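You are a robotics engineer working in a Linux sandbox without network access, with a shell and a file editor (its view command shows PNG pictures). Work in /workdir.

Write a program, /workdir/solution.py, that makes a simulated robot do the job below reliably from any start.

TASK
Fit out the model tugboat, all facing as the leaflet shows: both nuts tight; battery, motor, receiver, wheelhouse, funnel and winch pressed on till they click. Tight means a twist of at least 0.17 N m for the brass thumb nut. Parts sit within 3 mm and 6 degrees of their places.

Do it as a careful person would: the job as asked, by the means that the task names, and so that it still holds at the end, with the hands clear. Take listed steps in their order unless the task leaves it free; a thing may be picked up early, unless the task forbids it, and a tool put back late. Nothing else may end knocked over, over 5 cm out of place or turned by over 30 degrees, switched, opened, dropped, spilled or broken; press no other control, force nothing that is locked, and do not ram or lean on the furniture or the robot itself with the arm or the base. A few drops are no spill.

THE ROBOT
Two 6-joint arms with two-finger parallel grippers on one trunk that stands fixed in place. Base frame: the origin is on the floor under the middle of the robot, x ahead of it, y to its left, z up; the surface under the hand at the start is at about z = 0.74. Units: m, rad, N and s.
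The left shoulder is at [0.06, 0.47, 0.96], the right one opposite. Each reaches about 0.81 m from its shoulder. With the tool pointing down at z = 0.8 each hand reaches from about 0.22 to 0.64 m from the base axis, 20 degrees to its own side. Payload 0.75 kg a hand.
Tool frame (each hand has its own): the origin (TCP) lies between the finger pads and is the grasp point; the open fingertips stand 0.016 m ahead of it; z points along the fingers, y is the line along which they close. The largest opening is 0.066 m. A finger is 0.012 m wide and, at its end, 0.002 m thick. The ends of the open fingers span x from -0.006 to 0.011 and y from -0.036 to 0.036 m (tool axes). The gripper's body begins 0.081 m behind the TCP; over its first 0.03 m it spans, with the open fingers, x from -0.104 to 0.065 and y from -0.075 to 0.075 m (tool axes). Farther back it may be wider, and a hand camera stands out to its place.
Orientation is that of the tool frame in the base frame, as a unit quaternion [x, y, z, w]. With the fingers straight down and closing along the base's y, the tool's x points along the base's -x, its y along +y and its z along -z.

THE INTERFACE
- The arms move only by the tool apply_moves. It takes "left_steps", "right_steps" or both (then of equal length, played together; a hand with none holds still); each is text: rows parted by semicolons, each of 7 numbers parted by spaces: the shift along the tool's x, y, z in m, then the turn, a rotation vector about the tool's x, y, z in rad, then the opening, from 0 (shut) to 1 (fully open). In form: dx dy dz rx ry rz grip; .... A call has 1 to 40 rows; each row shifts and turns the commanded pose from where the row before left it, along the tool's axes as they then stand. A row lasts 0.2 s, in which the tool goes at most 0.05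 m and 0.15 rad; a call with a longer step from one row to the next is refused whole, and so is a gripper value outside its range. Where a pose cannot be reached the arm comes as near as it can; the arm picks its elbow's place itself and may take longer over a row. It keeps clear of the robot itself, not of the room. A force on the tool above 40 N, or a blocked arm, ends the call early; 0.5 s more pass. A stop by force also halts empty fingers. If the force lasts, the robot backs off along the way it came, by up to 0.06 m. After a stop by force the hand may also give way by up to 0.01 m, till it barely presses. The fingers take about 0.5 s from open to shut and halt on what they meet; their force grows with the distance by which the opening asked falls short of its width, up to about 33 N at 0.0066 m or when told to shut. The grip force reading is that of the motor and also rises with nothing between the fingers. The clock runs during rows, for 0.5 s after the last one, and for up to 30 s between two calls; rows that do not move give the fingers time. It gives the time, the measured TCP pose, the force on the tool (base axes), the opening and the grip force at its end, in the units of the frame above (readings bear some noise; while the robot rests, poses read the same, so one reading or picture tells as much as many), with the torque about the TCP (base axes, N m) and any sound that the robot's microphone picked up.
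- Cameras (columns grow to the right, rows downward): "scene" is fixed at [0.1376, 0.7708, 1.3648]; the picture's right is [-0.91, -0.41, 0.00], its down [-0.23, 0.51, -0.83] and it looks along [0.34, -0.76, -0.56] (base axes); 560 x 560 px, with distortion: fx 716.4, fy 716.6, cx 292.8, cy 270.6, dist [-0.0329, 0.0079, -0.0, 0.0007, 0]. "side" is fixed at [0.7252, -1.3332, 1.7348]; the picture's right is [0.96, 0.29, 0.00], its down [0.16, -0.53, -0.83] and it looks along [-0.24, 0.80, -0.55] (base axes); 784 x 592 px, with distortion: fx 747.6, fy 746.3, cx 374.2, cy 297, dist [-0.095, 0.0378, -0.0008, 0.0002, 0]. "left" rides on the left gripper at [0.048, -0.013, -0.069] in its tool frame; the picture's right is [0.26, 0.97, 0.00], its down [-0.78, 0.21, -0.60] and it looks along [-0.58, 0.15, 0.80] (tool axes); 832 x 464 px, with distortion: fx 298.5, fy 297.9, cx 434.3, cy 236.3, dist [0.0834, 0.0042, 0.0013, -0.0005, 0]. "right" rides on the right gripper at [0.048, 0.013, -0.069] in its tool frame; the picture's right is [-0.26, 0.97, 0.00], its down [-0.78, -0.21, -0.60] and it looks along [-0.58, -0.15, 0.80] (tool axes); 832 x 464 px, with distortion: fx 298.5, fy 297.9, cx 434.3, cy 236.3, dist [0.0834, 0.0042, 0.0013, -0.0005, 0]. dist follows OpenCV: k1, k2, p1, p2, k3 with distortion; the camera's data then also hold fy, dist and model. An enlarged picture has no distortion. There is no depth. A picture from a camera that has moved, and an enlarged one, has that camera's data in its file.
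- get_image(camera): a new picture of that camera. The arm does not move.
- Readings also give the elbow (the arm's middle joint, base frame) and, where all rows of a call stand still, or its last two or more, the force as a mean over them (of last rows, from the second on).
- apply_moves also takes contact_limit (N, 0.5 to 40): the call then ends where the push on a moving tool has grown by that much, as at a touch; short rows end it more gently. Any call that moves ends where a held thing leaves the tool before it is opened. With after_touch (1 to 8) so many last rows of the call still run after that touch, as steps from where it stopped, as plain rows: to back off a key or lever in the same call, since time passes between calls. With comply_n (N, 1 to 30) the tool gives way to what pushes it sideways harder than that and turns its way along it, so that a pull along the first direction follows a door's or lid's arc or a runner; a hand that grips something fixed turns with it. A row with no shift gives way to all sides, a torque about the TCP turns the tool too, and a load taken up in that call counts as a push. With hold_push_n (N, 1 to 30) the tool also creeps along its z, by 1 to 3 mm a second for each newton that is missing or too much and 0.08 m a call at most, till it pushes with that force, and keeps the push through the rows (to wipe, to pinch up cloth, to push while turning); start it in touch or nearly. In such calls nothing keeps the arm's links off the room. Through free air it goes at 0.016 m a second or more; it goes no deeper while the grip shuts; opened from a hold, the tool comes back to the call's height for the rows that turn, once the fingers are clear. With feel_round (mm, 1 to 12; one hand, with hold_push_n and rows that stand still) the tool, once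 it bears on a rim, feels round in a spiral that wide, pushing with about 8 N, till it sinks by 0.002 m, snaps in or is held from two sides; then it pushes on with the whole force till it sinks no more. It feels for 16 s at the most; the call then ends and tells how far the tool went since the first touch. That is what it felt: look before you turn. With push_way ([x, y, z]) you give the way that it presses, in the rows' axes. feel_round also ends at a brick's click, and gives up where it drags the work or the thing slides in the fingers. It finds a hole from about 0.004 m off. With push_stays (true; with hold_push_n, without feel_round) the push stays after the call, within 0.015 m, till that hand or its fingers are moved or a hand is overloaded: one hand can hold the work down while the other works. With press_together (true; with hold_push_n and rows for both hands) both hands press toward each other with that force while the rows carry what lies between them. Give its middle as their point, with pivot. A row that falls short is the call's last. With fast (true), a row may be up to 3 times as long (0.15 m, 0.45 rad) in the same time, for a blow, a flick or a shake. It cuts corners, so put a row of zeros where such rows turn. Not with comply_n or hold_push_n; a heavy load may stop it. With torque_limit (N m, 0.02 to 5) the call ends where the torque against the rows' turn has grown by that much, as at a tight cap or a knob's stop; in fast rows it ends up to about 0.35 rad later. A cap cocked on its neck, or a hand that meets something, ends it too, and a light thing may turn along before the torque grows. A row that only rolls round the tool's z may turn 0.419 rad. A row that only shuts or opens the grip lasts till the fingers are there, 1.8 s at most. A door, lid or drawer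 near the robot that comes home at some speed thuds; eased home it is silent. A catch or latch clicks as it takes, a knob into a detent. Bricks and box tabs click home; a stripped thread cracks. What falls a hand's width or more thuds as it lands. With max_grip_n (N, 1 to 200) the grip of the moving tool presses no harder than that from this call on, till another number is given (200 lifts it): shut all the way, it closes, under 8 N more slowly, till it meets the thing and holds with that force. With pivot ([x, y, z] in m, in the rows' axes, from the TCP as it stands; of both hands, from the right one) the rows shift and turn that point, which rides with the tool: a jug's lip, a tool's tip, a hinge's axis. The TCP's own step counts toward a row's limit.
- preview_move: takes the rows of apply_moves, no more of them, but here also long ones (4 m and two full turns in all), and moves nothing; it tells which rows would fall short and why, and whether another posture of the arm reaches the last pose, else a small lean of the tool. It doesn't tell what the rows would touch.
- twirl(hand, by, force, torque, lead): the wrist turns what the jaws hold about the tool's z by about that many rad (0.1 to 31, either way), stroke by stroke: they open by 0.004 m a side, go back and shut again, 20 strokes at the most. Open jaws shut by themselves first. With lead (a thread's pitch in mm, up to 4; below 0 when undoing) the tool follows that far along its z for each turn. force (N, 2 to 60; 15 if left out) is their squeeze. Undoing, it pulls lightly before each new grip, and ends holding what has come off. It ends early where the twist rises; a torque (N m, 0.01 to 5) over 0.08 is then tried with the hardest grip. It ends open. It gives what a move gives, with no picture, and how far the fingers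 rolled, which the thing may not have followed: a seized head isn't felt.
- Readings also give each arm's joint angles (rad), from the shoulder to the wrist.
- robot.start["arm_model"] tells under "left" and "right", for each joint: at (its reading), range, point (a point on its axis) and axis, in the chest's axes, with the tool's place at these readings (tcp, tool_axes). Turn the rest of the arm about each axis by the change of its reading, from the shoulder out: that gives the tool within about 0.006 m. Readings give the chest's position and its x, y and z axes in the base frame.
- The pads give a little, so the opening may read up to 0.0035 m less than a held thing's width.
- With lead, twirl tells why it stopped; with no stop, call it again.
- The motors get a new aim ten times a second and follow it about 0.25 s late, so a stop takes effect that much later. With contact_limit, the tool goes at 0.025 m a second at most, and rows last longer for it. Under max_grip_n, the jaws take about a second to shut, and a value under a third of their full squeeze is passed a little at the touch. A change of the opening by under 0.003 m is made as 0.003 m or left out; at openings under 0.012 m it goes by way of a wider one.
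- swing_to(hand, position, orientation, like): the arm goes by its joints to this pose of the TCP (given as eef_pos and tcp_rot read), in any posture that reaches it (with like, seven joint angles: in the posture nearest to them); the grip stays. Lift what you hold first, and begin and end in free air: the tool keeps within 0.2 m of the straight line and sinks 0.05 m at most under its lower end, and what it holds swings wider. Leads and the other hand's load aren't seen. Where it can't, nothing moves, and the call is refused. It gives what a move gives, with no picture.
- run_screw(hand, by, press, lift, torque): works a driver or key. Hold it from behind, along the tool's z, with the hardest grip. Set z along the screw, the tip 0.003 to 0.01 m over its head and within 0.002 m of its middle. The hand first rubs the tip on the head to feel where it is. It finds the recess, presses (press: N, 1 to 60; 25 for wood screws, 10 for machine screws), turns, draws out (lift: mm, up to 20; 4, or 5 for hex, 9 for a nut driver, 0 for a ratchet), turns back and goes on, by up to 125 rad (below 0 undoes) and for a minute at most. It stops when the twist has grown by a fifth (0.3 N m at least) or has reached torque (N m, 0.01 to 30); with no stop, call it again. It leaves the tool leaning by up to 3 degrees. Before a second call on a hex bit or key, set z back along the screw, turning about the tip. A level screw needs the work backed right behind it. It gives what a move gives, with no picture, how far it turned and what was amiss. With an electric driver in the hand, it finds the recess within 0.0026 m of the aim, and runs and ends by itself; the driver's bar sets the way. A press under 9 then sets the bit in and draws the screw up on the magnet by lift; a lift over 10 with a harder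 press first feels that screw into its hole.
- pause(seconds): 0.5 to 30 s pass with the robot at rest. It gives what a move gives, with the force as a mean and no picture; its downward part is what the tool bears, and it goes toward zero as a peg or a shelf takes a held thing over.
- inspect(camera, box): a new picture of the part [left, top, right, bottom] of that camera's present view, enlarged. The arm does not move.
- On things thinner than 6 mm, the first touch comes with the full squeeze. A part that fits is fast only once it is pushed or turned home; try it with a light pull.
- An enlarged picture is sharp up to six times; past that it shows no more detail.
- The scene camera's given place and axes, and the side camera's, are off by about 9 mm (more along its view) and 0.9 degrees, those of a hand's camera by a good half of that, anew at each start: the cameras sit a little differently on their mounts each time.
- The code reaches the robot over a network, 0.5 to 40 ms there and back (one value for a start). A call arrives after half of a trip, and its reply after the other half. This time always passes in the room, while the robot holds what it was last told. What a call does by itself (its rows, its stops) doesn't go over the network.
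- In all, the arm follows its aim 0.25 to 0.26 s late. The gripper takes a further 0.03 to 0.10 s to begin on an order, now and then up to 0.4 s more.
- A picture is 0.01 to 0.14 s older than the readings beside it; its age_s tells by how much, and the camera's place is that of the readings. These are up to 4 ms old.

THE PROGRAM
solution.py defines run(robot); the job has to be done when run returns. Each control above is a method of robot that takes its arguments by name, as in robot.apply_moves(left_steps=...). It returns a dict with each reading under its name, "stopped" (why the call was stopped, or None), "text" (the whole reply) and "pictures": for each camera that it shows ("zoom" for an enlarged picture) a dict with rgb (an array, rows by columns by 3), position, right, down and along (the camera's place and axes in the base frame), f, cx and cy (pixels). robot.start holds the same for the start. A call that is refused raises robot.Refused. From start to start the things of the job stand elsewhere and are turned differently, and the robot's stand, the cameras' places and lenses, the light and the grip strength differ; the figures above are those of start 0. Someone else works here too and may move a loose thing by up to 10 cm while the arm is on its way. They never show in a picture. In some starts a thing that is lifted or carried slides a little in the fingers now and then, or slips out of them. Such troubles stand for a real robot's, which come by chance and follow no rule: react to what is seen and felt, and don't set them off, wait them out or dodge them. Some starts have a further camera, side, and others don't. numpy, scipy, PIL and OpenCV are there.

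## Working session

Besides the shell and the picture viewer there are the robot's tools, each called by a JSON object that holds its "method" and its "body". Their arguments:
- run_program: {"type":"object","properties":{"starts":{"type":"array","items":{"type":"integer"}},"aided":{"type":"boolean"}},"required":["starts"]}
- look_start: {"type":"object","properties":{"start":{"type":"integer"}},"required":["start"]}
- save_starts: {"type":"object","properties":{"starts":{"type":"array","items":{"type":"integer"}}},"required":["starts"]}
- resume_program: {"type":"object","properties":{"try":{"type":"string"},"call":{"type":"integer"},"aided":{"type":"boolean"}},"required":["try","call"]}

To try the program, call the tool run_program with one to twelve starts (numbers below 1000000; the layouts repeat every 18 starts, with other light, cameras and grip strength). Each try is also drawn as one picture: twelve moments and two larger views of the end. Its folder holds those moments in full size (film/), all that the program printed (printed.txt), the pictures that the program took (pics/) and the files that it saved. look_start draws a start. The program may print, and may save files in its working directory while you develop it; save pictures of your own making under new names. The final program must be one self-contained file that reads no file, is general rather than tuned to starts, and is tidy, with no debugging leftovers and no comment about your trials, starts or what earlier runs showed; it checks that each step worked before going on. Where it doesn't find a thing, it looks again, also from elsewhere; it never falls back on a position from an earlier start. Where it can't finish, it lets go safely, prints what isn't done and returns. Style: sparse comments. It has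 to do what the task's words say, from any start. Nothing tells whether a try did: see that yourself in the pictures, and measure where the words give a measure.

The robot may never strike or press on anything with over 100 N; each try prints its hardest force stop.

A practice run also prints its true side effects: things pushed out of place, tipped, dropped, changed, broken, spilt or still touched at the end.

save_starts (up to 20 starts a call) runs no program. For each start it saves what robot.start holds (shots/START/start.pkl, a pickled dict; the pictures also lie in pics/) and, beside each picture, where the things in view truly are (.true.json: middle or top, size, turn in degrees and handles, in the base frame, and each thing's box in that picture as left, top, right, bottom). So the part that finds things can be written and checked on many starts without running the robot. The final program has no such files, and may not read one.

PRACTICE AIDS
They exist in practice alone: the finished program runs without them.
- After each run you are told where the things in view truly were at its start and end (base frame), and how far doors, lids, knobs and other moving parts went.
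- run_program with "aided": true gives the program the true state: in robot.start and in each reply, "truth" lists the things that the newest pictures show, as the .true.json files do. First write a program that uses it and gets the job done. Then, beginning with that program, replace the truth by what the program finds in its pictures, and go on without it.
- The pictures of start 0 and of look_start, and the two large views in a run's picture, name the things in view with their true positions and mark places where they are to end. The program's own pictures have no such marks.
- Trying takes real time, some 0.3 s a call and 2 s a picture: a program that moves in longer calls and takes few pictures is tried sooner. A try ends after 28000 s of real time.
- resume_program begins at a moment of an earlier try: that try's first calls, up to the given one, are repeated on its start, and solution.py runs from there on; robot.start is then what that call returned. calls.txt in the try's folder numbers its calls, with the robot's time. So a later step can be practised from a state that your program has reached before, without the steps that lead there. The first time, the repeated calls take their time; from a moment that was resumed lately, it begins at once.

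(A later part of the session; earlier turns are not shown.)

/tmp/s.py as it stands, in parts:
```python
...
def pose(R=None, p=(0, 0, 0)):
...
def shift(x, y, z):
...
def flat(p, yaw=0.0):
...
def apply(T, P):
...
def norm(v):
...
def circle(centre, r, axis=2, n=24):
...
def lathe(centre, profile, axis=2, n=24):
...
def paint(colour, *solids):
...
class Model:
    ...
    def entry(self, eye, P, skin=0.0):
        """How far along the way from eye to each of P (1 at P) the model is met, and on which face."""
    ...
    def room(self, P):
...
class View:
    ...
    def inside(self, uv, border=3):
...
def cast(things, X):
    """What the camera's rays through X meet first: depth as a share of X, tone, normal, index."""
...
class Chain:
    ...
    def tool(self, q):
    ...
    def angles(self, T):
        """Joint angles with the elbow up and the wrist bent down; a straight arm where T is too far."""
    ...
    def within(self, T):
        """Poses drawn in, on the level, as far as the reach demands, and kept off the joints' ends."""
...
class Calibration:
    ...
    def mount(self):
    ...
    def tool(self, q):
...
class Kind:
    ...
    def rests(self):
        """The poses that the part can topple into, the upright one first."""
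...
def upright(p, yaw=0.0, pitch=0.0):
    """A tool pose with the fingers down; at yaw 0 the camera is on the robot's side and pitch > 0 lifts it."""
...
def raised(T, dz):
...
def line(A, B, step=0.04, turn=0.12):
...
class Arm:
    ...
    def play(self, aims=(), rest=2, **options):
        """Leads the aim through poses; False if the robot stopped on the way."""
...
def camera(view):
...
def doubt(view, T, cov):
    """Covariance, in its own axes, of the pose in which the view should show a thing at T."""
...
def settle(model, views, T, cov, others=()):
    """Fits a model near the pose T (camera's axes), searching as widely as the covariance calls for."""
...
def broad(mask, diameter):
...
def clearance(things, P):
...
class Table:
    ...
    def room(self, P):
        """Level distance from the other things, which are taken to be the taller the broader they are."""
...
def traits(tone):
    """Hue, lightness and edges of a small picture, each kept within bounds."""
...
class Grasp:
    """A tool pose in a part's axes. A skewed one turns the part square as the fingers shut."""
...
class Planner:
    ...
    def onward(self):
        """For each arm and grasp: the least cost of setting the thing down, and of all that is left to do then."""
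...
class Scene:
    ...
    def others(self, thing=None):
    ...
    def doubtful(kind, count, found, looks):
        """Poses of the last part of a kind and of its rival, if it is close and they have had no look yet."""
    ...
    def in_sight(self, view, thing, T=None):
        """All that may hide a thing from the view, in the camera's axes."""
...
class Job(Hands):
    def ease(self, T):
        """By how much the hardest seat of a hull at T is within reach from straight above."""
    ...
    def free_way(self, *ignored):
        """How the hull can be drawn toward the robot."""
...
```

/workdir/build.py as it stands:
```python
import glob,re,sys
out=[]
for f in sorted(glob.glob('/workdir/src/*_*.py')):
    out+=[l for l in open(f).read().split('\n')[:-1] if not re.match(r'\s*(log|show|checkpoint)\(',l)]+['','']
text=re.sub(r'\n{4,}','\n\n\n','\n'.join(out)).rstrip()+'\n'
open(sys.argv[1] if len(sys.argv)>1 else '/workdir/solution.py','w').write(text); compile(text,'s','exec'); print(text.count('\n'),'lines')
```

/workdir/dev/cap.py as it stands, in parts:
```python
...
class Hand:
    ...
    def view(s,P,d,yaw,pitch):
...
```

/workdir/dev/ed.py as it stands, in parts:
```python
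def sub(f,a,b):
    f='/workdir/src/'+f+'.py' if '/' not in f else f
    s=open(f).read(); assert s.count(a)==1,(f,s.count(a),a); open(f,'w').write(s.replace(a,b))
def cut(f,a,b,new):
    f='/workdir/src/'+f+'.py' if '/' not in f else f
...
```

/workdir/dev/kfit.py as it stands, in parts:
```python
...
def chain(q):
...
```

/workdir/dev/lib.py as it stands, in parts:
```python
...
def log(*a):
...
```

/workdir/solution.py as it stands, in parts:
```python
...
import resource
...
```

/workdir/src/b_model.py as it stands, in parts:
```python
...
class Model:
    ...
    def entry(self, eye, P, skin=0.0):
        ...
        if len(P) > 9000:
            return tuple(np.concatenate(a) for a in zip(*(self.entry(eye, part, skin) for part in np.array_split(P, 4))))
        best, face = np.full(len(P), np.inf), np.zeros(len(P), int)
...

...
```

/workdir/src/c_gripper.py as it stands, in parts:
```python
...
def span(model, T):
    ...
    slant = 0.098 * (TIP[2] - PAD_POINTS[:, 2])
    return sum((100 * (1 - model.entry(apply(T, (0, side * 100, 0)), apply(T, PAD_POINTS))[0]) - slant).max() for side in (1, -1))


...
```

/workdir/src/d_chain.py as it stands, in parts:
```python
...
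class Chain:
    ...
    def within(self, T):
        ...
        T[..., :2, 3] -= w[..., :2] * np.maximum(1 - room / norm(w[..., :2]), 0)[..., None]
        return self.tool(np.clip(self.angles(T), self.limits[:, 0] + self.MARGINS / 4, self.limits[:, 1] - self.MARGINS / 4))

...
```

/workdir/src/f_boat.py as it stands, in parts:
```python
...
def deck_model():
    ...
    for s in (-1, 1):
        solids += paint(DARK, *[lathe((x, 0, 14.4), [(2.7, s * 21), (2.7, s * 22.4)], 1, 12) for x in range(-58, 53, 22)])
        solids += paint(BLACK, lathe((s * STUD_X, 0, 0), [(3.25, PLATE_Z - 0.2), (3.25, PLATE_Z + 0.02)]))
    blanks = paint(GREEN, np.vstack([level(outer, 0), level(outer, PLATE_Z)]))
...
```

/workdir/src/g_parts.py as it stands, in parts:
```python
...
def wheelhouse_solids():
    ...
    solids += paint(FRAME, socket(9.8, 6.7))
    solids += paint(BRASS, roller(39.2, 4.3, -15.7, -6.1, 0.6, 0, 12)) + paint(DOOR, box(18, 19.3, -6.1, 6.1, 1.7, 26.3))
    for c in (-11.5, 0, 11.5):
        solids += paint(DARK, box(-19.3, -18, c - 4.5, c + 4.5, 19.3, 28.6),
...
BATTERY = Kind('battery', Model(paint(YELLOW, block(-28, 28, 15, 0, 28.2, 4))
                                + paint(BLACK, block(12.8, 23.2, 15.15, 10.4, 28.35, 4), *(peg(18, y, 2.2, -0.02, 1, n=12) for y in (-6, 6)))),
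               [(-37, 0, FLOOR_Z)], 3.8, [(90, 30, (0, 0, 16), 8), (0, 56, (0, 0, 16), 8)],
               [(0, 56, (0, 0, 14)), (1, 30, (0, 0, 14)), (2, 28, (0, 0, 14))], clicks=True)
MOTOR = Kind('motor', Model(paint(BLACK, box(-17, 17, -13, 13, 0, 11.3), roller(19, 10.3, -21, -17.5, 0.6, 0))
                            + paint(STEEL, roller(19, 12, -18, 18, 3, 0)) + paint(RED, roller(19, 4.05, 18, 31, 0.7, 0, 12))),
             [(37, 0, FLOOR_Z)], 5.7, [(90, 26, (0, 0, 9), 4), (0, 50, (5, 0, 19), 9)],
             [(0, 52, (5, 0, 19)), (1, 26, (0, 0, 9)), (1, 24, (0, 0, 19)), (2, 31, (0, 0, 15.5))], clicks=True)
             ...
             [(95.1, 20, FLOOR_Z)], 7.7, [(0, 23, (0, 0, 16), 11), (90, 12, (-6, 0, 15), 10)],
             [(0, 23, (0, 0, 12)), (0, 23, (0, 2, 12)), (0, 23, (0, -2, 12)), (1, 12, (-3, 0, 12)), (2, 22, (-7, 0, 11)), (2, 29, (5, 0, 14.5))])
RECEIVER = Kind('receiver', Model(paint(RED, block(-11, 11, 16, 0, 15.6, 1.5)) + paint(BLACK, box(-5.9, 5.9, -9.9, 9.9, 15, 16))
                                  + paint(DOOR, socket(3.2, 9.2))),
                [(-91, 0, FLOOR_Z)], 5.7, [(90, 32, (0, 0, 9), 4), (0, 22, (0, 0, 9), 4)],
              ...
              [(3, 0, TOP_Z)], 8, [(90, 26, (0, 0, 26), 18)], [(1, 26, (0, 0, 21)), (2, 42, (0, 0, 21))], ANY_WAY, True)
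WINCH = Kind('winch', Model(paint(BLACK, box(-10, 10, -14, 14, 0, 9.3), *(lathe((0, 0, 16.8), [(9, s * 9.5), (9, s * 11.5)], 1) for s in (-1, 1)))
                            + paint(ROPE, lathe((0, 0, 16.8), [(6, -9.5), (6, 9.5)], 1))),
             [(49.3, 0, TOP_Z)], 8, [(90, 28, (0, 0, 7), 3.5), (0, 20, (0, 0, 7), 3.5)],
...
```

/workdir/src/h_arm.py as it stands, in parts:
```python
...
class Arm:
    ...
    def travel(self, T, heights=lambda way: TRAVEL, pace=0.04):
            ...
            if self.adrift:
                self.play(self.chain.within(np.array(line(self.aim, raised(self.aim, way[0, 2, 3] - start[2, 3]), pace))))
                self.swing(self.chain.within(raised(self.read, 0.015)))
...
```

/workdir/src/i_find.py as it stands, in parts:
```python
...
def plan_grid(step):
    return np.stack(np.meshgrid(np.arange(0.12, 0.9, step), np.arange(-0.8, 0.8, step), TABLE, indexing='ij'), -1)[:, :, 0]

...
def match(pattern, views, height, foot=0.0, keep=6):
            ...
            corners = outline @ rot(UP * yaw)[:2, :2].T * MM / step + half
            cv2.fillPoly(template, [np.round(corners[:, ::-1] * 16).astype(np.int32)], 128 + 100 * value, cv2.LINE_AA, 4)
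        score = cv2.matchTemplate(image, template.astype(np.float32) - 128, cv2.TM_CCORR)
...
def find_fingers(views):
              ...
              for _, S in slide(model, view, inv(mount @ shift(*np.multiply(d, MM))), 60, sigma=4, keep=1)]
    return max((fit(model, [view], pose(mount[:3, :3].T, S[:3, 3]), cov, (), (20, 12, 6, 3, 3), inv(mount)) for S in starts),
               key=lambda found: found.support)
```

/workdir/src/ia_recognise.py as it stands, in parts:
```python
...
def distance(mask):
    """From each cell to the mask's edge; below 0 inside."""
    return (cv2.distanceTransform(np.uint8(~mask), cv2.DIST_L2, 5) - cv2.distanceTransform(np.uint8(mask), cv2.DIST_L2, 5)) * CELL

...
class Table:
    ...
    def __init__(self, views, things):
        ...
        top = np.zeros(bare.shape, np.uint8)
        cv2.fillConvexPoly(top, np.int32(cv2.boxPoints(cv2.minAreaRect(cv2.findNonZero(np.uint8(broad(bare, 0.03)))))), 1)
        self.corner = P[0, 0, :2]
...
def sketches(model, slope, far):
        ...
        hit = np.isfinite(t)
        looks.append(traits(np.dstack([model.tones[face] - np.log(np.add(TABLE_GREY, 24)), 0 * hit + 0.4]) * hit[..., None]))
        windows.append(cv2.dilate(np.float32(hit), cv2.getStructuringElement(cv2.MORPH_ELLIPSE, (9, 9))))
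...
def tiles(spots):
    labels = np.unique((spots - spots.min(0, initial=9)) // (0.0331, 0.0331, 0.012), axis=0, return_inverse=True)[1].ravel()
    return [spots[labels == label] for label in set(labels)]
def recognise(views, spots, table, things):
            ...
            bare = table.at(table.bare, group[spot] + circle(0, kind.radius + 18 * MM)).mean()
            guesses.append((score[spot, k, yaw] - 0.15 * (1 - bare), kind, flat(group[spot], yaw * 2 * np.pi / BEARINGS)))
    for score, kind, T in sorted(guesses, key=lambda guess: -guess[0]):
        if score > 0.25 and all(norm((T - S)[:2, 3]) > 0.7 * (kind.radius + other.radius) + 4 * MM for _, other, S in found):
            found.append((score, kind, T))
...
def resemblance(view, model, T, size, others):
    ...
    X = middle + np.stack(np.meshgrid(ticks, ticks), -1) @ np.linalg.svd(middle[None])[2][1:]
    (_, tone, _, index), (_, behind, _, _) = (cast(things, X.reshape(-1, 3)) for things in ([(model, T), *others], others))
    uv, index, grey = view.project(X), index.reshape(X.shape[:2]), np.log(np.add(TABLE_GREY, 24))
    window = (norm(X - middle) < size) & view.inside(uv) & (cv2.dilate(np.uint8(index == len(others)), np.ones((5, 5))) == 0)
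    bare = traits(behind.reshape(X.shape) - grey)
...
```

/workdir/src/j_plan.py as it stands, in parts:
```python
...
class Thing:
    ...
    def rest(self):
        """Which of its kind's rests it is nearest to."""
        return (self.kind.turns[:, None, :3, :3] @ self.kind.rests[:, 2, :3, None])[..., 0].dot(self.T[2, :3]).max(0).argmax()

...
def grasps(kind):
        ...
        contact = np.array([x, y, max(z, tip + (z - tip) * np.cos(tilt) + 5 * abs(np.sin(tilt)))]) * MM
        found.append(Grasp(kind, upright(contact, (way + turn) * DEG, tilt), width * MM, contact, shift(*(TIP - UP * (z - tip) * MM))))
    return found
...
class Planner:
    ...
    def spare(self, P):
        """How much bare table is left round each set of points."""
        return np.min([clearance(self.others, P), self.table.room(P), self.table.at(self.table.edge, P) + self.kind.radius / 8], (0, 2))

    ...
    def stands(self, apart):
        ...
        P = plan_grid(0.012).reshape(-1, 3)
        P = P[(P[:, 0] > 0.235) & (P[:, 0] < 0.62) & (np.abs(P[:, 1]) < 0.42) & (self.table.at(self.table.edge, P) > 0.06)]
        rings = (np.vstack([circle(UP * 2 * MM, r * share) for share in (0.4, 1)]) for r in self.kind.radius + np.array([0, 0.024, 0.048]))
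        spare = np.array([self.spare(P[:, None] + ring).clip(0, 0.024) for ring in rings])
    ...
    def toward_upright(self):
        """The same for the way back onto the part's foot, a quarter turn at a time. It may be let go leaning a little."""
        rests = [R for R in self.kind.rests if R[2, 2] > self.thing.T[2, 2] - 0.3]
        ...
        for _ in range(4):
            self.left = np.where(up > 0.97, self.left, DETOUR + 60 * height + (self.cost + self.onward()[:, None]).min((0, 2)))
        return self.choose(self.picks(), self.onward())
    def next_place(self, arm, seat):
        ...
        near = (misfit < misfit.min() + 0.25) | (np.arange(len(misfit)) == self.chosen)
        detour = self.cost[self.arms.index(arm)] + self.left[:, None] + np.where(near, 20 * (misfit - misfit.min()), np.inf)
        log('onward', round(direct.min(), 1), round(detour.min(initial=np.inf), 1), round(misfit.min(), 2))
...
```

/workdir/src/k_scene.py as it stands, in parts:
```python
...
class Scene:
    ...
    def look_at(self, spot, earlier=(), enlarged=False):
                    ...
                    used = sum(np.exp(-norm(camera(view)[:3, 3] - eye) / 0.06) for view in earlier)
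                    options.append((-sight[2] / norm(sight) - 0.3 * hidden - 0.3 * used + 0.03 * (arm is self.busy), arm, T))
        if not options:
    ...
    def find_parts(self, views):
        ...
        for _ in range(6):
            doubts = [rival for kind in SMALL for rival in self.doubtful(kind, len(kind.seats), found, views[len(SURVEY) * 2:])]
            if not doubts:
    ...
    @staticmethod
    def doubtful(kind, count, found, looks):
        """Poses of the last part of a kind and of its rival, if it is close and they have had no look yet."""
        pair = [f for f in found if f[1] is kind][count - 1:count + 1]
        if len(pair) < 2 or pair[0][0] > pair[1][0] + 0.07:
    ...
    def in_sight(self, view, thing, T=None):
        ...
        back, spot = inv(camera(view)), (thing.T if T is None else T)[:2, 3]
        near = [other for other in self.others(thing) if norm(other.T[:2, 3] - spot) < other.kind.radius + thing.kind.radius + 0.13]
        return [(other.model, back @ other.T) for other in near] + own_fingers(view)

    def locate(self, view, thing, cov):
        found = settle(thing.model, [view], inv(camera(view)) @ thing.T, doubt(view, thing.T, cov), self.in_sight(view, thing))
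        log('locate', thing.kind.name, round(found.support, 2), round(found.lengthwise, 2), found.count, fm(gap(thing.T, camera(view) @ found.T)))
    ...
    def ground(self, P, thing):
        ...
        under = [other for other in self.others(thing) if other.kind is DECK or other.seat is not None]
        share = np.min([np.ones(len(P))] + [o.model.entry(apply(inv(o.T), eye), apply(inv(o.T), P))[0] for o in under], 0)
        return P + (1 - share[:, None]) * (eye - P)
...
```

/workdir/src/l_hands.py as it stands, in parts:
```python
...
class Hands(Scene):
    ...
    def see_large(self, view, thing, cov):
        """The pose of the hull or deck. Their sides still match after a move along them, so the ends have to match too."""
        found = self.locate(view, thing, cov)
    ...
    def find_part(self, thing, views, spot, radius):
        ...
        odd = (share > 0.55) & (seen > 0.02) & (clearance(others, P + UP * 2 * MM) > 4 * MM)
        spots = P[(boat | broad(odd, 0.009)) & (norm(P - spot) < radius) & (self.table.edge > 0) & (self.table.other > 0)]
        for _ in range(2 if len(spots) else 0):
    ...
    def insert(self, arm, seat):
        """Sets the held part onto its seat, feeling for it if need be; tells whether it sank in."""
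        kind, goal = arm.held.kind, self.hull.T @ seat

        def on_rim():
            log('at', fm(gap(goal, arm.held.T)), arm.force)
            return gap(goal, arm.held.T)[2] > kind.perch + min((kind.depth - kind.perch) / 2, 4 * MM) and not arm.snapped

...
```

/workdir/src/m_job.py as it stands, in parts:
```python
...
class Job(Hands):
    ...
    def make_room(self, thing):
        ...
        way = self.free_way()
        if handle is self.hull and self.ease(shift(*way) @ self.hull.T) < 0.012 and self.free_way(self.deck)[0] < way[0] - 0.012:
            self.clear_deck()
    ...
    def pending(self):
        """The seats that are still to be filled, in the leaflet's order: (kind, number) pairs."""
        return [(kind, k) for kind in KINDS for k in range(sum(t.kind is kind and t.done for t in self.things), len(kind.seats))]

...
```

```bash
cd /workdir; cat > dev/e1.py <<'EOF'
from ed import *
S=sub
S('b_model',"""            return tuple(np.concatenate(a) for a in zip(*(self.entry(eye, part, skin) for part in np.array_split(P, 4))))""",
"""            parts = (self.entry(eye, part, skin) for part in np.array_split(P, 4))
            return tuple(np.concatenate(a) for a in zip(*parts))""")
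S('c_gripper',"""    return sum((100 * (1 - model.entry(apply(T, (0, side * 100, 0)), apply(T, PAD_POINTS))[0]) - slant).max() for side in (1, -1))""",
"""    shares = (model.entry(apply(T, (0, side * 100, 0)), apply(T, PAD_POINTS))[0] for side in (1, -1))
    return sum((100 * (1 - share) - slant).max() for share in shares)""")
S('d_chain',"""        return self.tool(np.clip(self.angles(T), self.limits[:, 0] + self.MARGINS / 4, self.limits[:, 1] - self.MARGINS / 4))""",
"""        low, high = self.limits.T
        return self.tool(np.clip(self.angles(T), low + self.MARGINS / 4, high - self.MARGINS / 4))""")
S('f_boat',"""(2.7, s * 22.4)], 1, 12) for x in""","""(2.7, s * 22.4)], 1, 12)
                                for x in""")
S('g_parts',"""0.6, 0, 12)) + paint(DOOR, box(18,""","""0.6, 0, 12))
    solids += paint(DOOR, box(18,""")
S('g_parts',"""28.35, 4), *(peg(""","""28.35, 4),
                                        *(peg(""")
S('g_parts',"""-18, 18, 3, 0)) + paint(RED,""","""-18, 18, 3, 0))
                            + paint(RED,""")
S('g_parts',"""(0, 23, (0, -2, 12)), (1, 12,""","""(0, 23, (0, -2, 12)),
              (1, 12,""")
S('g_parts',"""15.6, 1.5)) + paint(BLACK, box(-5.9, 5.9, -9.9, 9.9, 15, 16))
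                                  + paint(DOOR,""","""15.6, 1.5))
                                  + paint(BLACK, box(-5.9, 5.9, -9.9, 9.9, 15, 16)) + paint(DOOR,""")
S('g_parts',"""0, 9.3), *(lathe(""","""0, 9.3),
                                  *(lathe(""")
S('h_arm',"""                self.play(self.chain.within(np.array(line(self.aim, raised(self.aim, way[0, 2, 3] - start[2, 3]), pace))))""",
"""                lift = line(self.aim, raised(self.aim, way[0, 2, 3] - start[2, 3]), pace)
                self.play(self.chain.within(np.array(lift)))""")
S('i_find',"""    return np.stack(np.meshgrid(np.arange(0.12, 0.9, step), np.arange(-0.8, 0.8, step), TABLE, indexing='ij'), -1)[:, :, 0]""",
"""    x, y = np.arange(0.12, 0.9, step), np.arange(-0.8, 0.8, step)
    return np.stack(np.meshgrid(x, y, TABLE, indexing='ij'), -1)[:, :, 0]""")
S('i_find',"""            cv2.fillPoly(template, [np.round(corners[:, ::-1] * 16).astype(np.int32)], 128""","""            cv2.fillPoly(template, [np.int32(np.round(corners[:, ::-1] * 16))], 128""")
S('i_find',"""    return max((fit(model, [view], pose(mount[:3, :3].T, S[:3, 3]), cov, (), (20, 12, 6, 3, 3), inv(mount)) for S in starts),
               key=lambda found: found.support)""","""    fits = (fit(model, [view], pose(mount[:3, :3].T, S[:3, 3]), cov, (), (20, 12, 6, 3, 3), inv(mount)) for S in starts)
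    return max(fits, key=lambda found: found.support)""")
S('ia_recognise',"""    return (cv2.distanceTransform(np.uint8(~mask), cv2.DIST_L2, 5) - cv2.distanceTransform(np.uint8(mask), cv2.DIST_L2, 5)) * CELL""",
"""    outside, inside = (cv2.distanceTransform(np.uint8(part), cv2.DIST_L2, 5) for part in (~mask, mask))
    return (outside - inside) * CELL""")
S('ia_recognise',"""        cv2.fillConvexPoly(top, np.int32(cv2.boxPoints(cv2.minAreaRect(cv2.findNonZero(np.uint8(broad(bare, 0.03)))))), 1)""",
"""        rectangle = cv2.minAreaRect(cv2.findNonZero(np.uint8(broad(bare, 0.03))))
        cv2.fillConvexPoly(top, np.int32(cv2.boxPoints(rectangle)), 1)""")
S('ia_recognise',"""        looks.append(traits(np.dstack([model.tones[face] - np.log(np.add(TABLE_GREY, 24)), 0 * hit + 0.4]) * hit[..., None]))""",
"""        tone = model.tones[face] - np.log(np.add(TABLE_GREY, 24))
        looks.append(traits(np.dstack([tone, np.full(hit.shape, 0.4)]) * hit[..., None]))""")
S('ia_recognise',"""    labels = np.unique((spots - spots.min(0, initial=9)) // (0.0331, 0.0331, 0.012), axis=0, return_inverse=True)[1].ravel()""",
"""    cells = (spots - spots.min(0, initial=9)) // (0.0331, 0.0331, 0.012)
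    labels = np.unique(cells, axis=0, return_inverse=True)[1].ravel()""")
S('ia_recognise',"""            guesses.append((score[spot, k, yaw] - 0.15 * (1 - bare), kind, flat(group[spot], yaw * 2 * np.pi / BEARINGS)))""",
"""            T = flat(group[spot], yaw * 2 * np.pi / BEARINGS)
            guesses.append((score[spot, k, yaw] - 0.15 * (1 - bare), kind, T))""")
S('ia_recognise',"""        if score > 0.25 and all(norm((T - S)[:2, 3]) > 0.7 * (kind.radius + other.radius) + 4 * MM for _, other, S in found):""",
"""        apart = (norm((T - S)[:2, 3]) > 0.7 * (kind.radius + other.radius) + 4 * MM for _, other, S in found)
        if score > 0.25 and all(apart):""")
S('ia_recognise',"""    (_, tone, _, index), (_, behind, _, _) = (cast(things, X.reshape(-1, 3)) for things in ([(model, T), *others], others))""",
"""    _, tone, _, index = cast([(model, T), *others], X.reshape(-1, 3))
    behind = cast(others, X.reshape(-1, 3))[1]""")
S('ia_recognise',"""    window = (norm(X - middle) < size) & view.inside(uv) & (cv2.dilate(np.uint8(index == len(others)), np.ones((5, 5))) == 0)""",
"""    hidden = cv2.dilate(np.uint8(index == len(others)), np.ones((5, 5))) > 0
    window = (norm(X - middle) < size) & view.inside(uv) & ~hidden""")
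S('j_plan',"""        return (self.kind.turns[:, None, :3, :3] @ self.kind.rests[:, 2, :3, None])[..., 0].dot(self.T[2, :3]).max(0).argmax()""",
"""        ups = (self.kind.turns[:, None, :3, :3] @ self.kind.rests[:, 2, :3, None])[..., 0]
        return (ups @ self.T[2, :3]).max(0).argmax()""")
S('j_plan',"""        found.append(Grasp(kind, upright(contact, (way + turn) * DEG, tilt), width * MM, contact, shift(*(TIP - UP * (z - tip) * MM))))""",
"""        point = shift(*(TIP - UP * (z - tip) * MM))
        found.append(Grasp(kind, upright(contact, (way + turn) * DEG, tilt), width * MM, contact, point))""")
S('j_plan',"""        return np.min([clearance(self.others, P), self.table.room(P), self.table.at(self.table.edge, P) + self.kind.radius / 8], (0, 2))""",
"""        to_edge = self.table.at(self.table.edge, P) + self.kind.radius / 8
        return np.min([clearance(self.others, P), self.table.room(P), to_edge], (0, 2))""")
S('j_plan',"""        P = P[(P[:, 0] > 0.235) & (P[:, 0] < 0.62) & (np.abs(P[:, 1]) < 0.42) & (self.table.at(self.table.edge, P) > 0.06)]
        rings = (np.vstack([circle(UP * 2 * MM, r * share) for share in (0.4, 1)]) for r in self.kind.radius + np.array([0, 0.024, 0.048]))""",
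"""        P = P[(P[:, 0] > 0.235) & (P[:, 0] < 0.62) & (np.abs(P[:, 1]) < 0.42)]
        P = P[self.table.at(self.table.edge, P) > 0.06]
        radii = self.kind.radius + np.array([0, 0.024, 0.048])
        rings = (np.vstack([circle(UP * 2 * MM, r * share) for share in (0.4, 1)]) for r in radii)""")
S('j_plan',"""The same for the way back onto the part's foot, a quarter turn at a time. It may be let go leaning a little.""","""The same for the way back onto the part's foot, by quarter turns. It may be let go leaning a little.""")
S('j_plan',"""            self.left = np.where(up > 0.97, self.left, DETOUR + 60 * height + (self.cost + self.onward()[:, None]).min((0, 2)))""",
"""            further = (self.cost + self.onward()[:, None]).min((0, 2))
            self.left = np.where(up > 0.97, self.left, DETOUR + 60 * height + further)""")
S('j_plan',"""        detour = self.cost[self.arms.index(arm)] + self.left[:, None] + np.where(near, 20 * (misfit - misfit.min()), np.inf)""",
"""        penalty = np.where(near, 20 * (misfit - misfit.min()), np.inf)
        detour = self.cost[self.arms.index(arm)] + self.left[:, None] + penalty""")
S('k_scene',"""                    options.append((-sight[2] / norm(sight) - 0.3 * hidden - 0.3 * used + 0.03 * (arm is self.busy), arm, T))""",
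"""                    steep = -sight[2] / norm(sight)
                    options.append((steep - 0.3 * hidden - 0.3 * used + 0.03 * (arm is self.busy), arm, T))""")
S('k_scene',"""            doubts = [rival for kind in SMALL for rival in self.doubtful(kind, len(kind.seats), found, views[len(SURVEY) * 2:])]""",
"""            doubts = [rival for kind in SMALL for rival in self.doubtful(kind, found, views[len(SURVEY) * 2:])]""")
S('k_scene',"""def doubtful(kind, count, found, looks):""","""def doubtful(kind, found, looks):""")
S('k_scene',"""[count - 1:count + 1]""","""[len(kind.seats) - 1:][:2]""")
S('k_scene',"""        near = [other for other in self.others(thing) if norm(other.T[:2, 3] - spot) <""","""        near = [other for other in self.others(thing)
                if norm(other.T[:2, 3] - spot) <""")
S('k_scene',"""        found = settle(thing.model, [view], inv(camera(view)) @ thing.T, doubt(view, thing.T, cov), self.in_sight(view, thing))""",
"""        due = inv(camera(view)) @ thing.T
        found = settle(thing.model, [view], due, doubt(view, thing.T, cov), self.in_sight(view, thing))""")
S('k_scene',"""        share = np.min([np.ones(len(P))] + [o.model.entry(apply(inv(o.T), eye), apply(inv(o.T), P))[0] for o in under], 0)""",
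"""        shares = [other.model.entry(apply(inv(other.T), eye), apply(inv(other.T), P))[0] for other in under]
        share = np.min([np.ones(len(P)), *shares], 0)""")
S('l_hands',"""The pose of the hull or deck. Their sides still match after a move along them, so the ends have to match too.""","""The pose of the hull or deck. Its sides still match after a move along them, so its ends must match too.""")
S('l_hands',"""        spots = P[(boat | broad(odd, 0.009)) & (norm(P - spot) < radius) & (self.table.edge > 0) & (self.table.other > 0)]""",
"""        sought = (norm(P - spot) < radius) & (self.table.edge > 0) & (self.table.other > 0)
        spots = P[(boat | broad(odd, 0.009)) & sought]""")
S('l_hands',"""        kind, goal = arm.held.kind, self.hull.T @ seat

""","""        kind, goal = arm.held.kind, self.hull.T @ seat
        sunk = kind.perch + min((kind.depth - kind.perch) / 2, 4 * MM)

""")
S('l_hands',"""[2] > kind.perch + min((kind.depth - kind.perch) / 2, 4 * MM) and not""","""[2] > sunk and not""")
S('m_job',"""        if handle is self.hull and self.ease(shift(*way) @ self.hull.T) < 0.012 and self.free_way(self.deck)[0] < way[0] - 0.012:""",
"""        short = handle is self.hull and self.ease(shift(*way) @ self.hull.T) < 0.012
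        if short and self.free_way(self.deck)[0] < way[0] - 0.012:""")
S('m_job',"""        return [(kind, k) for kind in KINDS for k in range(sum(t.kind is kind and t.done for t in self.things), len(kind.seats))]""",
"""        done = [thing.kind for thing in self.things if thing.done]
        return [(kind, k) for kind in KINDS for k in range(done.count(kind), len(kind.seats))]""")
EOF
cd dev; python3 e1.py; cd ..; python3 build.py; awk 'length>120' solution.py; grep -nE "\b(log|show|checkpoint|fm)\(|open\(|pickle|/workdir" solution.py | grep -v "arm.open\|def open"; cat dev/t8.py
```

```text
2417 lines
153:            tones.append(np.log(np.outer(0.72 + 0.28 * self.facets[-1][:, 2], colour) + 24))
254:        return cv2.GaussianBlur(np.log(self.rgb.astype(np.float32) + 24), (0, 0), sigma)
278:    tone, normal = np.tile(np.log(np.add(TABLE_GREY, 24)), (len(X), 1)), np.zeros((len(X), 3))
1199:    ground = np.median(sample(tone, uv[shown]), 0) if shown.sum() > 20 else np.log(np.add(TABLE_GREY, 24))
1296:        tone = model.tones[face] - np.log(np.add(TABLE_GREY, 24))
1391:    uv, index, grey = view.project(X), index.reshape(X.shape[:2]), np.log(np.add(TABLE_GREY, 24))
from harness import *
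# offline walk through the plans
import lib
def mock(job,out):
    lib.log=lambda *a:out.append(a) if a[0] in('plan','room') else 0
    def take(arm,thing,grasp,pl):
        arm.held=thing; arm.grasp=grasp; arm.grip=inv(grasp.square); thing.home=thing.T
    def set_down(arm,T): arm.held.T=T; arm.held=None; out.append(('>',np.round(T[:2,3],2)))
    def let_go(arm):
        if arm.held.seat is not None: arm.held.T=job.hull.T@arm.held.seat
        arm.held=None
    def fasten(t): t.done=True
    job.approach=lambda *a:True; job.take=take; job.set_down=set_down; job.insert=job.inspect_seat=lambda *a:True; job.let_go=let_go; job.fasten=fasten
    job.lift=job.hover=job.see_boat=job.see_lying=job.use=job.press=lambda *a:0; job.drag=lambda arm,way:job.move_boat(shift(*way)@job.hull.T); lib.CHECK[0]=lambda *a:0
    for a in job.arms: a.picture=a.travel=lambda *a:0; a.snapped=True
def text(out): return ' '.join('%s%s%d%s'%(o[1][:3],o[2][0].upper(),abs(o[6]),('/%d'%o[8] if o[8] else '')+('(%.0f)'%o[10] if o[10]>4 else '')) if o[0]=='plan' else 'ROOM%d,%d'%(o[1][0]*1e3,o[3]*1e3) if o[0]=='room' else '>' if o[0]=='>' else str(o) for o in out)
if __name__=='__main__':
  for k in map(int,sys.argv[1:]):
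    job=load(f'v/found{k}.pkl'); job.__class__=Job; job.hull.seat=np.eye(4); out=[]; t0=time.time(); mock(job,out)
    try:
        while job.pending():
            kind,n=job.pending()[0]; seat=kind.seats[n]; job.fit(kind,n)
    except Trouble as e: out.append(('FAIL',e))
    print(k,round(time.time()-t0),text(out),flush=True)
    if out[-1][0]=='FAIL' or os.environ.get('DRAW'):
        t=job.choose(kind,seat) if out[-1][0]=='FAIL' else job.deck; pl=job.planner(t); S=job.hull.T@seat; st=pl.stands(.034)
        print('  at',np.round(t.T[:2,3],3),'seat',np.round(S[:2,3],3),'pick',pl.picks().min((1,2,3)),'put',[pl.judge_seat(a,grasps(kind),S).min() for a in job.arms],len(st))
        P=plan_grid(CELL); im=np.zeros((*P.shape[:2],3),np.uint8)+200; im[job.table.edge<0]=0; im[job.table.other<0]=(0,0,255); im[clearance(job.things,P+UP*.002)<0]=(0,120,0)
        for p in st[:,0,:2,3]: q=(p-job.table.corner)/CELL; cv2.circle(im,(int(q[1]),int(q[0])),2,(255,0,0),-1)
        cv2.imwrite(f'v/m{k}.png',im[::-1,::-1])
```

{"method": "run_program", "body": {"starts": [75,78,82,79,80,81,83,86], "aided": false}}

```text
start 75: the program ran to its end; ended at 1665 s after 767 calls; force stops 0; side effects: none; picture: runs/046_start75/film.png
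truly, at the start (base frame, m): open tugboat hull middle [0.468, 0.161, 0.788], turned -90.0 degrees; green tugboat deck middle [0.299, 0.108, 0.754], turned 85.0 degrees; blue rudder servo middle [0.638, 0.065, 0.754], turned -110.0 degrees; ballast bar middle [0.412, -0.048, 0.748], turned -86.0 degrees; ballast bar middle [0.632, -0.06, 0.748], turned 33.0 degrees; yellow battery pack middle [0.531, 0.362, 0.754], turned 7.0 degrees; drive motor middle [0.569, 0.27, 0.755], turned -96.0 degrees; red radio receiver middle [0.593, 0.02, 0.748], turned -72.0 degrees; brass thumb nut middle [0.527, -0.199, 0.748], turned -48.0 degrees; brass thumb nut middle [0.322, -0.16, 0.748], turned 84.0 degrees; white wheelhouse middle [0.319, 0.332, 0.762], turned -64.0 degrees; orange funnel middle [0.501, -0.112, 0.761], turned 6.0 degrees; towing winch middle [0.459, -0.038, 0.753], turned 62.0 degrees; capstan drum middle [0.443, -0.29, 0.778], turned -90.0 degrees; planked capstan base middle [0.453, -0.45, 0.798], turned -90.0 degrees; brass crown nut middle [0.313, -0.48, 0.748], turned 90.0 degrees
truly, at the end (base frame, m): open tugboat hull middle [0.372, 0.17, 0.788], turned -85.0 degrees; green tugboat deck middle [0.372, 0.17, 0.836], turned -85.0 degrees; blue rudder servo middle [0.401, 0.073, 0.792], turned -85.0 degrees; ballast bar middle [0.337, 0.19, 0.786], turned 95.0 degrees; ballast bar middle [0.404, 0.196, 0.786], turned 95.0 degrees; yellow battery pack middle [0.369, 0.203, 0.793], turned -85.0 degrees; drive motor middle [0.377, 0.123, 0.793], turned -85.0 degrees; red radio receiver middle [0.364, 0.256, 0.786], turned -85.0 degrees; brass thumb nut middle [0.384, 0.041, 0.834], turned -49.0 degrees; brass thumb nut middle [0.361, 0.29, 0.834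], turned 106.0 degrees; white wheelhouse middle [0.368, 0.217, 0.866], turned -85.0 degrees; orange funnel middle [0.373, 0.163, 0.865], turned 36.0 degrees; towing winch middle [0.377, 0.117, 0.857], turned -85.0 degrees; brass crown nut middle [0.313, -0.48, 0.748], turned 90.0 degrees; planked capstan base middle [0.453, -0.45, 0.798], turned -90.0 degrees; capstan bar middle [0.348, -0.675, 0.757], turned -88.0 degrees
The tugboat is fitted out.

start 78: the program ran to its end; ended at 905 s after 331 calls; force stops 0; side effects: tg battery on the floor; picture: runs/046_start78/film.png
truly, at the start (base frame, m): open tugboat hull middle [0.451, 0.183, 0.788], turned 89.0 degrees; green tugboat deck middle [0.301, 0.185, 0.754], turned -92.0 degrees; blue rudder servo middle [0.563, -0.081, 0.754], turned 61.0 degrees; ballast bar middle [0.462, -0.142, 0.748], turned 9.0 degrees; ballast bar middle [0.541, -0.026, 0.748], turned 56.0 degrees; yellow battery pack middle [0.618, 0.174, 0.754], turned 78.0 degrees; drive motor middle [0.569, 0.258, 0.755], turned 30.0 degrees; red radio receiver middle [0.648, 0.427, 0.748], turned -126.0 degrees; brass thumb nut middle [0.502, -0.239, 0.748], turned 6.0 degrees; brass thumb nut middle [0.584, 0.114, 0.748], turned 172.0 degrees; white wheelhouse middle [0.273, 0.435, 0.762], turned -95.0 degrees; orange funnel middle [0.604, -0.011, 0.761], turned 98.0 degrees; towing winch middle [0.365, -0.076, 0.753], turned 96.0 degrees; capstan drum middle [0.443, -0.29, 0.778], turned -90.0 degrees
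truly, at the end (base frame, m): open tugboat hull middle [0.451, 0.183, 0.788], turned 89.0 degrees; green tugboat deck middle [0.301, 0.185, 0.754], turned -92.0 degrees; blue rudder servo middle [0.563, -0.081, 0.754], turned 61.0 degrees; ballast bar middle [0.417, 0.159, 0.786], turned 90.0 degrees; ballast bar middle [0.485, 0.159, 0.786], turned -91.0 degrees; yellow battery pack middle [0.526, 0.6, 0.015], turned 44.0 degrees; drive motor middle [0.569, 0.258, 0.755], turned 30.0 degrees; red radio receiver middle [0.648, 0.427, 0.748], turned -126.0 degrees; brass thumb nut middle [0.502, -0.239, 0.748], turned 6.0 degrees; brass thumb nut middle [0.584, 0.114, 0.748], turned 172.0 degrees; white wheelhouse middle [0.273, 0.435, 0.762], turned -95.0 degrees; orange funnel middle [0.604, -0.011, 0.761], turned 98.0 degrees; towing winch middle [0.365, -0.076, 0.753], turned 96.0 degrees; brass crown nut middle [0.313, -0.48, 0.748], turned 90.0 degrees; capstan bar middle [0.348, -0.675, 0.757], turned -88.0 degrees; planked capstan base middle [0.453, -0.45, 0.798], turned -90.0 degrees
Stopped: the battery could not be fitted: the battery is not to be found
Not fitted: battery, motor, servo, receiver, deck, thumb nut, thumb nut, wheelhouse, funnel, winch

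start 82: the program ran to its end; ended at 1523 s after 735 calls; force stops 0; side effects: none; picture: runs/046_start82/film.png
truly, at the start (base frame, m): open tugboat hull middle [0.454, 0.152, 0.788], turned -88.0 degrees; green tugboat deck middle [0.289, 0.181, 0.754], turned -90.0 degrees; blue rudder servo middle [0.313, -0.032, 0.754], turned -65.0 degrees; ballast bar middle [0.584, 0.06, 0.748], turned -15.0 degrees; ballast bar middle [0.463, -0.089, 0.748], turned -67.0 degrees; yellow battery pack middle [0.422, 0.355, 0.754], turned 173.0 degrees; drive motor middle [0.562, 0.374, 0.755], turned 89.0 degrees; red radio receiver middle [0.553, 0.236, 0.748], turned 16.0 degrees; brass thumb nut middle [0.366, -0.136, 0.748], turned -109.0 degrees; brass thumb nut middle [0.559, -0.026, 0.748], turned 146.0 degrees; white wheelhouse middle [0.37, 0.418, 0.762], turned 1.0 degrees; orange funnel middle [0.623, -0.101, 0.761], turned -48.0 degrees; towing winch middle [0.577, -0.166, 0.753], turned 24.0 degrees; capstan drum middle [0.443, -0.29, 0.778], turned -90.0 degrees
truly, at the end (base frame, m): open tugboat hull middle [0.37, 0.163, 0.788], turned -81.0 degrees; green tugboat deck middle [0.37, 0.164, 0.836], turned -81.0 degrees; blue rudder servo middle [0.406, 0.068, 0.792], turned -81.0 degrees; ballast bar middle [0.401, 0.192, 0.786], turned 99.0 degrees; ballast bar middle [0.333, 0.181, 0.786], turned 99.0 degrees; yellow battery pack middle [0.365, 0.195, 0.793], turned -81.0 degrees; drive motor middle [0.378, 0.116, 0.793], turned -81.0 degrees; red radio receiver middle [0.357, 0.249, 0.786], turned 99.0 degrees; brass thumb nut middle [0.391, 0.035, 0.834], turned -100.0 degrees; brass thumb nut middle [0.352, 0.282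, 0.834], turned -113.0 degrees; white wheelhouse middle [0.363, 0.21, 0.866], turned -80.0 degrees; orange funnel middle [0.372, 0.157, 0.865], turned -93.0 degrees; towing winch middle [0.379, 0.111, 0.857], turned 99.0 degrees; brass crown nut middle [0.313, -0.48, 0.748], turned 90.0 degrees; capstan bar middle [0.348, -0.675, 0.757], turned -88.0 degrees; planked capstan base middle [0.453, -0.45, 0.798], turned -90.0 degrees
The tugboat is fitted out.

start 79: the program ran to its end; ended at 1405 s after 702 calls; force stops 0; side effects: none; picture: runs/046_start79/film.png
truly, at the start (base frame, m): open tugboat hull middle [0.534, 0.239, 0.788], turned 84.0 degrees; green tugboat deck middle [0.311, 0.162, 0.754], turned -90.0 degrees; blue rudder servo middle [0.509, -0.254, 0.754], turned -79.0 degrees; ballast bar middle [0.502, -0.117, 0.748], turned 2.0 degrees; ballast bar middle [0.416, 0.189, 0.748], turned 117.0 degrees; yellow battery pack middle [0.414, 0.339, 0.754], turned -120.0 degrees; drive motor middle [0.507, 0.452, 0.755], turned 59.0 degrees; red radio receiver middle [0.244, 0.375, 0.748], turned 143.0 degrees; brass thumb nut middle [0.451, -0.014, 0.748], turned 142.0 degrees; brass thumb nut middle [0.576, 0.029, 0.748], turned 145.0 degrees; white wheelhouse middle [0.352, 0.421, 0.762], turned -110.0 degrees; orange funnel middle [0.409, 0.041, 0.761], turned 59.0 degrees; towing winch middle [0.302, -0.097, 0.753], turned -101.0 degrees; capstan drum middle [0.443, -0.29, 0.778], turned -90.0 degrees
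truly, at the end (base frame, m): open tugboat hull middle [0.503, 0.245, 0.788], turned 87.0 degrees; green tugboat deck middle [0.503, 0.245, 0.836], turned 87.0 degrees; blue rudder servo middle [0.488, 0.345, 0.792], turned 87.0 degrees; ballast bar middle [0.536, 0.22, 0.786], turned -93.0 degrees; ballast bar middle [0.468, 0.223, 0.786], turned -93.0 degrees; yellow battery pack middle [0.501, 0.212, 0.793], turned 87.0 degrees; drive motor middle [0.505, 0.293, 0.793], turned 87.0 degrees; red radio receiver middle [0.498, 0.158, 0.786], turned -93.0 degrees; brass thumb nut middle [0.496, 0.124, 0.834], turned 129.0 degrees; brass thumb nut middle [0.51, 0.374, 0.834], turned 34.0 degrees; white wheelhouse middle [0.501, 0.199, 0.866], turned 87.0 degrees; orange funnel middle [0.504, 0.253, 0.865], turned 31.0 degrees; towing winch middle [0.506, 0.299, 0.857], turned -93.0 degrees; brass crown nut middle [0.313, -0.48, 0.748], turned 90.0 degrees; planked capstan base middle [0.453, -0.45, 0.798], turned -90.0 degrees; capstan bar middle [0.348, -0.675, 0.757], turned -88.0 degrees
The tugboat is fitted out.

start 80: the program ran to its end; ended at 1629 s after 780 calls; force stops 0; side effects: none; picture: runs/046_start80/film.png
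truly, at the start (base frame, m): open tugboat hull middle [0.476, 0.198, 0.788], turned -97.0 degrees; green tugboat deck middle [0.314, 0.127, 0.754], turned -88.0 degrees; blue rudder servo middle [0.34, -0.093, 0.754], turned 9.0 degrees; ballast bar middle [0.455, 0.001, 0.748], turned 14.0 degrees; ballast bar middle [0.35, -0.176, 0.748], turned 59.0 degrees; yellow battery pack middle [0.55, 0.413, 0.754], turned -42.0 degrees; drive motor middle [0.611, 0.062, 0.755], turned 175.0 degrees; red radio receiver middle [0.362, 0.418, 0.748], turned 43.0 degrees; brass thumb nut middle [0.435, -0.104, 0.748], turned -127.0 degrees; brass thumb nut middle [0.59, -0.18, 0.748], turned -145.0 degrees; white wheelhouse middle [0.294, 0.348, 0.762], turned 66.0 degrees; orange funnel middle [0.62, -0.02, 0.761], turned -111.0 degrees; towing winch middle [0.445, -0.049, 0.753], turned -57.0 degrees; capstan drum middle [0.443, -0.29, 0.778], turned -90.0 degrees; planked capstan base middle [0.453, -0.45, 0.798], turned -90.0 degrees; tugboat leaflet middle [0.77, 0.172, 0.873], turned -88.0 degrees
truly, at the end (base frame, m): open tugboat hull middle [0.472, 0.197, 0.788], turned -96.0 degrees; green tugboat deck middle [0.472, 0.196, 0.836], turned -96.0 degrees; blue rudder servo middle [0.482, 0.095, 0.792], turned -96.0 degrees; ballast bar middle [0.508, 0.217, 0.786], turned 84.0 degrees; ballast bar middle [0.44, 0.223, 0.786], turned 84.0 degrees; yellow battery pack middle [0.475, 0.229, 0.793], turned -96.0 degrees; drive motor middle [0.467, 0.149, 0.793], turned -96.0 degrees; red radio receiver middle [0.48, 0.283, 0.786], turned 84.0 degrees; brass thumb nut middle [0.484, 0.317, 0.834], turned -47.0 degrees; brass thumb nut middle [0.459, 0.068,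 0.834], turned -40.0 degrees; white wheelhouse middle [0.476, 0.243, 0.866], turned -96.0 degrees; orange funnel middle [0.471, 0.189, 0.865], turned 63.0 degrees; towing winch middle [0.467, 0.143, 0.857], turned -95.0 degrees; brass crown nut middle [0.313, -0.48, 0.748], turned 90.0 degrees; capstan bar middle [0.348, -0.675, 0.757], turned -88.0 degrees; planked capstan base middle [0.453, -0.45, 0.798], turned -90.0 degrees
The tugboat is fitted out.

start 81: the program ran to its end; ended at 1427 s after 659 calls; force stops 0; side effects: none; picture: runs/046_start81/film.png
truly, at the start (base frame, m): open tugboat hull middle [0.47, -0.06, 0.788], turned -91.0 degrees; green tugboat deck middle [0.296, -0.069, 0.754], turned -88.0 degrees; blue rudder servo middle [0.283, -0.298, 0.754], turned 17.0 degrees; ballast bar middle [0.449, -0.301, 0.748], turned 49.0 degrees; ballast bar middle [0.349, -0.351, 0.748], turned 159.0 degrees; yellow battery pack middle [0.372, 0.206, 0.754], turned 106.0 degrees; drive motor middle [0.463, 0.168, 0.755], turned -158.0 degrees; red radio receiver middle [0.272, 0.192, 0.748], turned -170.0 degrees; brass thumb nut middle [0.454, -0.404, 0.748], turned 151.0 degrees; brass thumb nut middle [0.6, -0.292, 0.748], turned -151.0 degrees; white wheelhouse middle [0.598, 0.023, 0.762], turned -84.0 degrees; orange funnel middle [0.286, -0.411, 0.761], turned 67.0 degrees; towing winch middle [0.621, -0.137, 0.753], turned -159.0 degrees; capstan drum middle [0.443, -0.49, 0.778], turned -90.0 degrees; tugboat leaflet middle [0.772, -0.025, 0.873], turned -87.0 degrees
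truly, at the end (base frame, m): open tugboat hull middle [0.386, -0.062, 0.788], turned -92.0 degrees; green tugboat deck middle [0.387, -0.061, 0.836], turned -92.0 degrees; blue rudder servo middle [0.402, -0.162, 0.792], turned -93.0 degrees; ballast bar middle [0.422, -0.04, 0.786], turned 87.0 degrees; ballast bar middle [0.354, -0.037, 0.786], turned -92.0 degrees; yellow battery pack middle [0.388, -0.029, 0.793], turned -92.0 degrees; drive motor middle [0.384, -0.11, 0.793], turned -92.0 degrees; red radio receiver middle [0.39, 0.025, 0.786], turned 88.0 degrees; brass thumb nut middle [0.381, -0.191, 0.834], turned 127.0 degrees; brass thumb nut middle [0.391, 0.059, 0.834], turned -31.0 degrees; white wheelhouse middle [0.389, -0.015, 0.866], turned -92.0 degrees; orange funnel middle [0.387, -0.069, 0.865], turned -26.0 degrees; towing winch middle [0.385, -0.115, 0.857], turned -92.0 degrees; capstan drum middle [0.443, -0.49, 0.778], turned -90.0 degrees; brass crown nut middle [0.313, -0.68, 0.748], turned 90.0 degrees; planked capstan base middle [0.453, -0.65, 0.798], turned -90.0 degrees
The tugboat is fitted out.

start 83: the program ran to its end; ended at 1522 s after 737 calls; force stops 0; side effects: none; picture: runs/046_start83/film.png
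truly, at the start (base frame, m): open tugboat hull middle [0.453, 0.032, 0.788], turned -86.0 degrees; green tugboat deck middle [0.288, 0.078, 0.754], turned -88.0 degrees; blue rudder servo middle [0.279, -0.219, 0.754], turned 12.0 degrees; ballast bar middle [0.626, -0.293, 0.748], turned -156.0 degrees; ballast bar middle [0.421, -0.233, 0.748], turned 50.0 degrees; yellow battery pack middle [0.61, 0.107, 0.754], turned 1.0 degrees; drive motor middle [0.53, 0.244, 0.755], turned 10.0 degrees; red radio receiver middle [0.426, 0.281, 0.748], turned 156.0 degrees; brass thumb nut middle [0.355, -0.229, 0.748], turned 143.0 degrees; brass thumb nut middle [0.485, -0.277, 0.748], turned -141.0 degrees; white wheelhouse middle [0.306, 0.348, 0.762], turned -83.0 degrees; orange funnel middle [0.559, -0.138, 0.761], turned 176.0 degrees; towing winch middle [0.562, 0.184, 0.753], turned -150.0 degrees; capstan drum middle [0.443, -0.39, 0.778], turned -90.0 degrees
truly, at the end (base frame, m): open tugboat hull middle [0.397, 0.071, 0.788], turned -81.0 degrees; green tugboat deck middle [0.398, 0.071, 0.836], turned -81.0 degrees; blue rudder servo middle [0.432, -0.024, 0.792], turned -81.0 degrees; ballast bar middle [0.427, 0.1, 0.786], turned -81.0 degrees; ballast bar middle [0.36, 0.089, 0.786], turned 98.0 degrees; yellow battery pack middle [0.392, 0.103, 0.793], turned -81.0 degrees; drive motor middle [0.404, 0.024, 0.793], turned -81.0 degrees; red radio receiver middle [0.383, 0.156, 0.786], turned 99.0 degrees; brass thumb nut middle [0.378, 0.19, 0.834], turned -128.0 degrees; brass thumb nut middle [0.417, -0.057, 0.834], turned -136.0 degrees; white wheelhouse middle [0.39, 0.117, 0.866], turned -80.0 degrees; orange funnel middle [0.399, 0.063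, 0.865], turned -50.0 degrees; towing winch middle [0.406, 0.018, 0.857], turned 99.0 degrees; brass crown nut middle [0.313, -0.58, 0.748], turned 90.0 degrees; capstan drum middle [0.443, -0.39, 0.778], turned -90.0 degrees; planked capstan base middle [0.453, -0.55, 0.798], turned -90.0 degrees
The tugboat is fitted out.

start 86: the program ran to its end; ended at 1625 s after 778 calls; force stops 0; side effects: none; picture: runs/046_start86/film.png
truly, at the start (base frame, m): open tugboat hull middle [0.518, 0.011, 0.788], turned -90.0 degrees; green tugboat deck middle [0.375, 0.003, 0.754], turned -91.0 degrees; blue rudder servo middle [0.531, -0.267, 0.754], turned 163.0 degrees; ballast bar middle [0.478, -0.22, 0.748], turned -170.0 degrees; ballast bar middle [0.699, -0.249, 0.748], turned -129.0 degrees; yellow battery pack middle [0.43, 0.254, 0.754], turned -150.0 degrees; drive motor middle [0.624, 0.199, 0.755], turned 150.0 degrees; red radio receiver middle [0.578, 0.269, 0.748], turned 24.0 degrees; brass thumb nut middle [0.335, -0.303, 0.748], turned -64.0 degrees; brass thumb nut middle [0.359, -0.219, 0.748], turned -67.0 degrees; white wheelhouse middle [0.312, 0.265, 0.762], turned 146.0 degrees; orange funnel middle [0.611, -0.171, 0.761], turned 27.0 degrees; towing winch middle [0.604, -0.313, 0.753], turned 124.0 degrees; capstan drum middle [0.493, -0.44, 0.778], turned -90.0 degrees; planked capstan base middle [0.503, -0.6, 0.798], turned -90.0 degrees; brass crown nut middle [0.363, -0.63, 0.748], turned 90.0 degrees
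truly, at the end (base frame, m): open tugboat hull middle [0.364, 0.021, 0.788], turned -82.0 degrees; green tugboat deck middle [0.363, 0.022, 0.836], turned -82.0 degrees; blue rudder servo middle [0.398, -0.074, 0.792], turned -82.0 degrees; ballast bar middle [0.327, 0.04, 0.786], turned -82.0 degrees; ballast bar middle [0.394, 0.05, 0.786], turned 98.0 degrees; yellow battery pack middle [0.359, 0.054, 0.793], turned -82.0 degrees; drive motor middle [0.371, -0.026, 0.793], turned -82.0 degrees; red radio receiver middle [0.351, 0.107, 0.786], turned 98.0 degrees; brass thumb nut middle [0.383, -0.107, 0.834], turned -40.0 degrees; brass thumb nut middle [0.347, 0.141, 0.834], turned 76.0 degrees; white wheelhouse middle [0.357, 0.068, 0.866], turned -82.0 degrees; orange funnel middle [0.364, 0.015, 0.865], turned 96.0 degrees; towing winch middle [0.371, -0.031, 0.857], turned -82.0 degrees; brass crown nut middle [0.363, -0.63, 0.748], turned 90.0 degrees; capstan drum middle [0.493, -0.44, 0.778], turned -90.0 degrees; planked capstan base middle [0.503, -0.6, 0.798], turned -90.0 degrees
The tugboat is fitted out.
```

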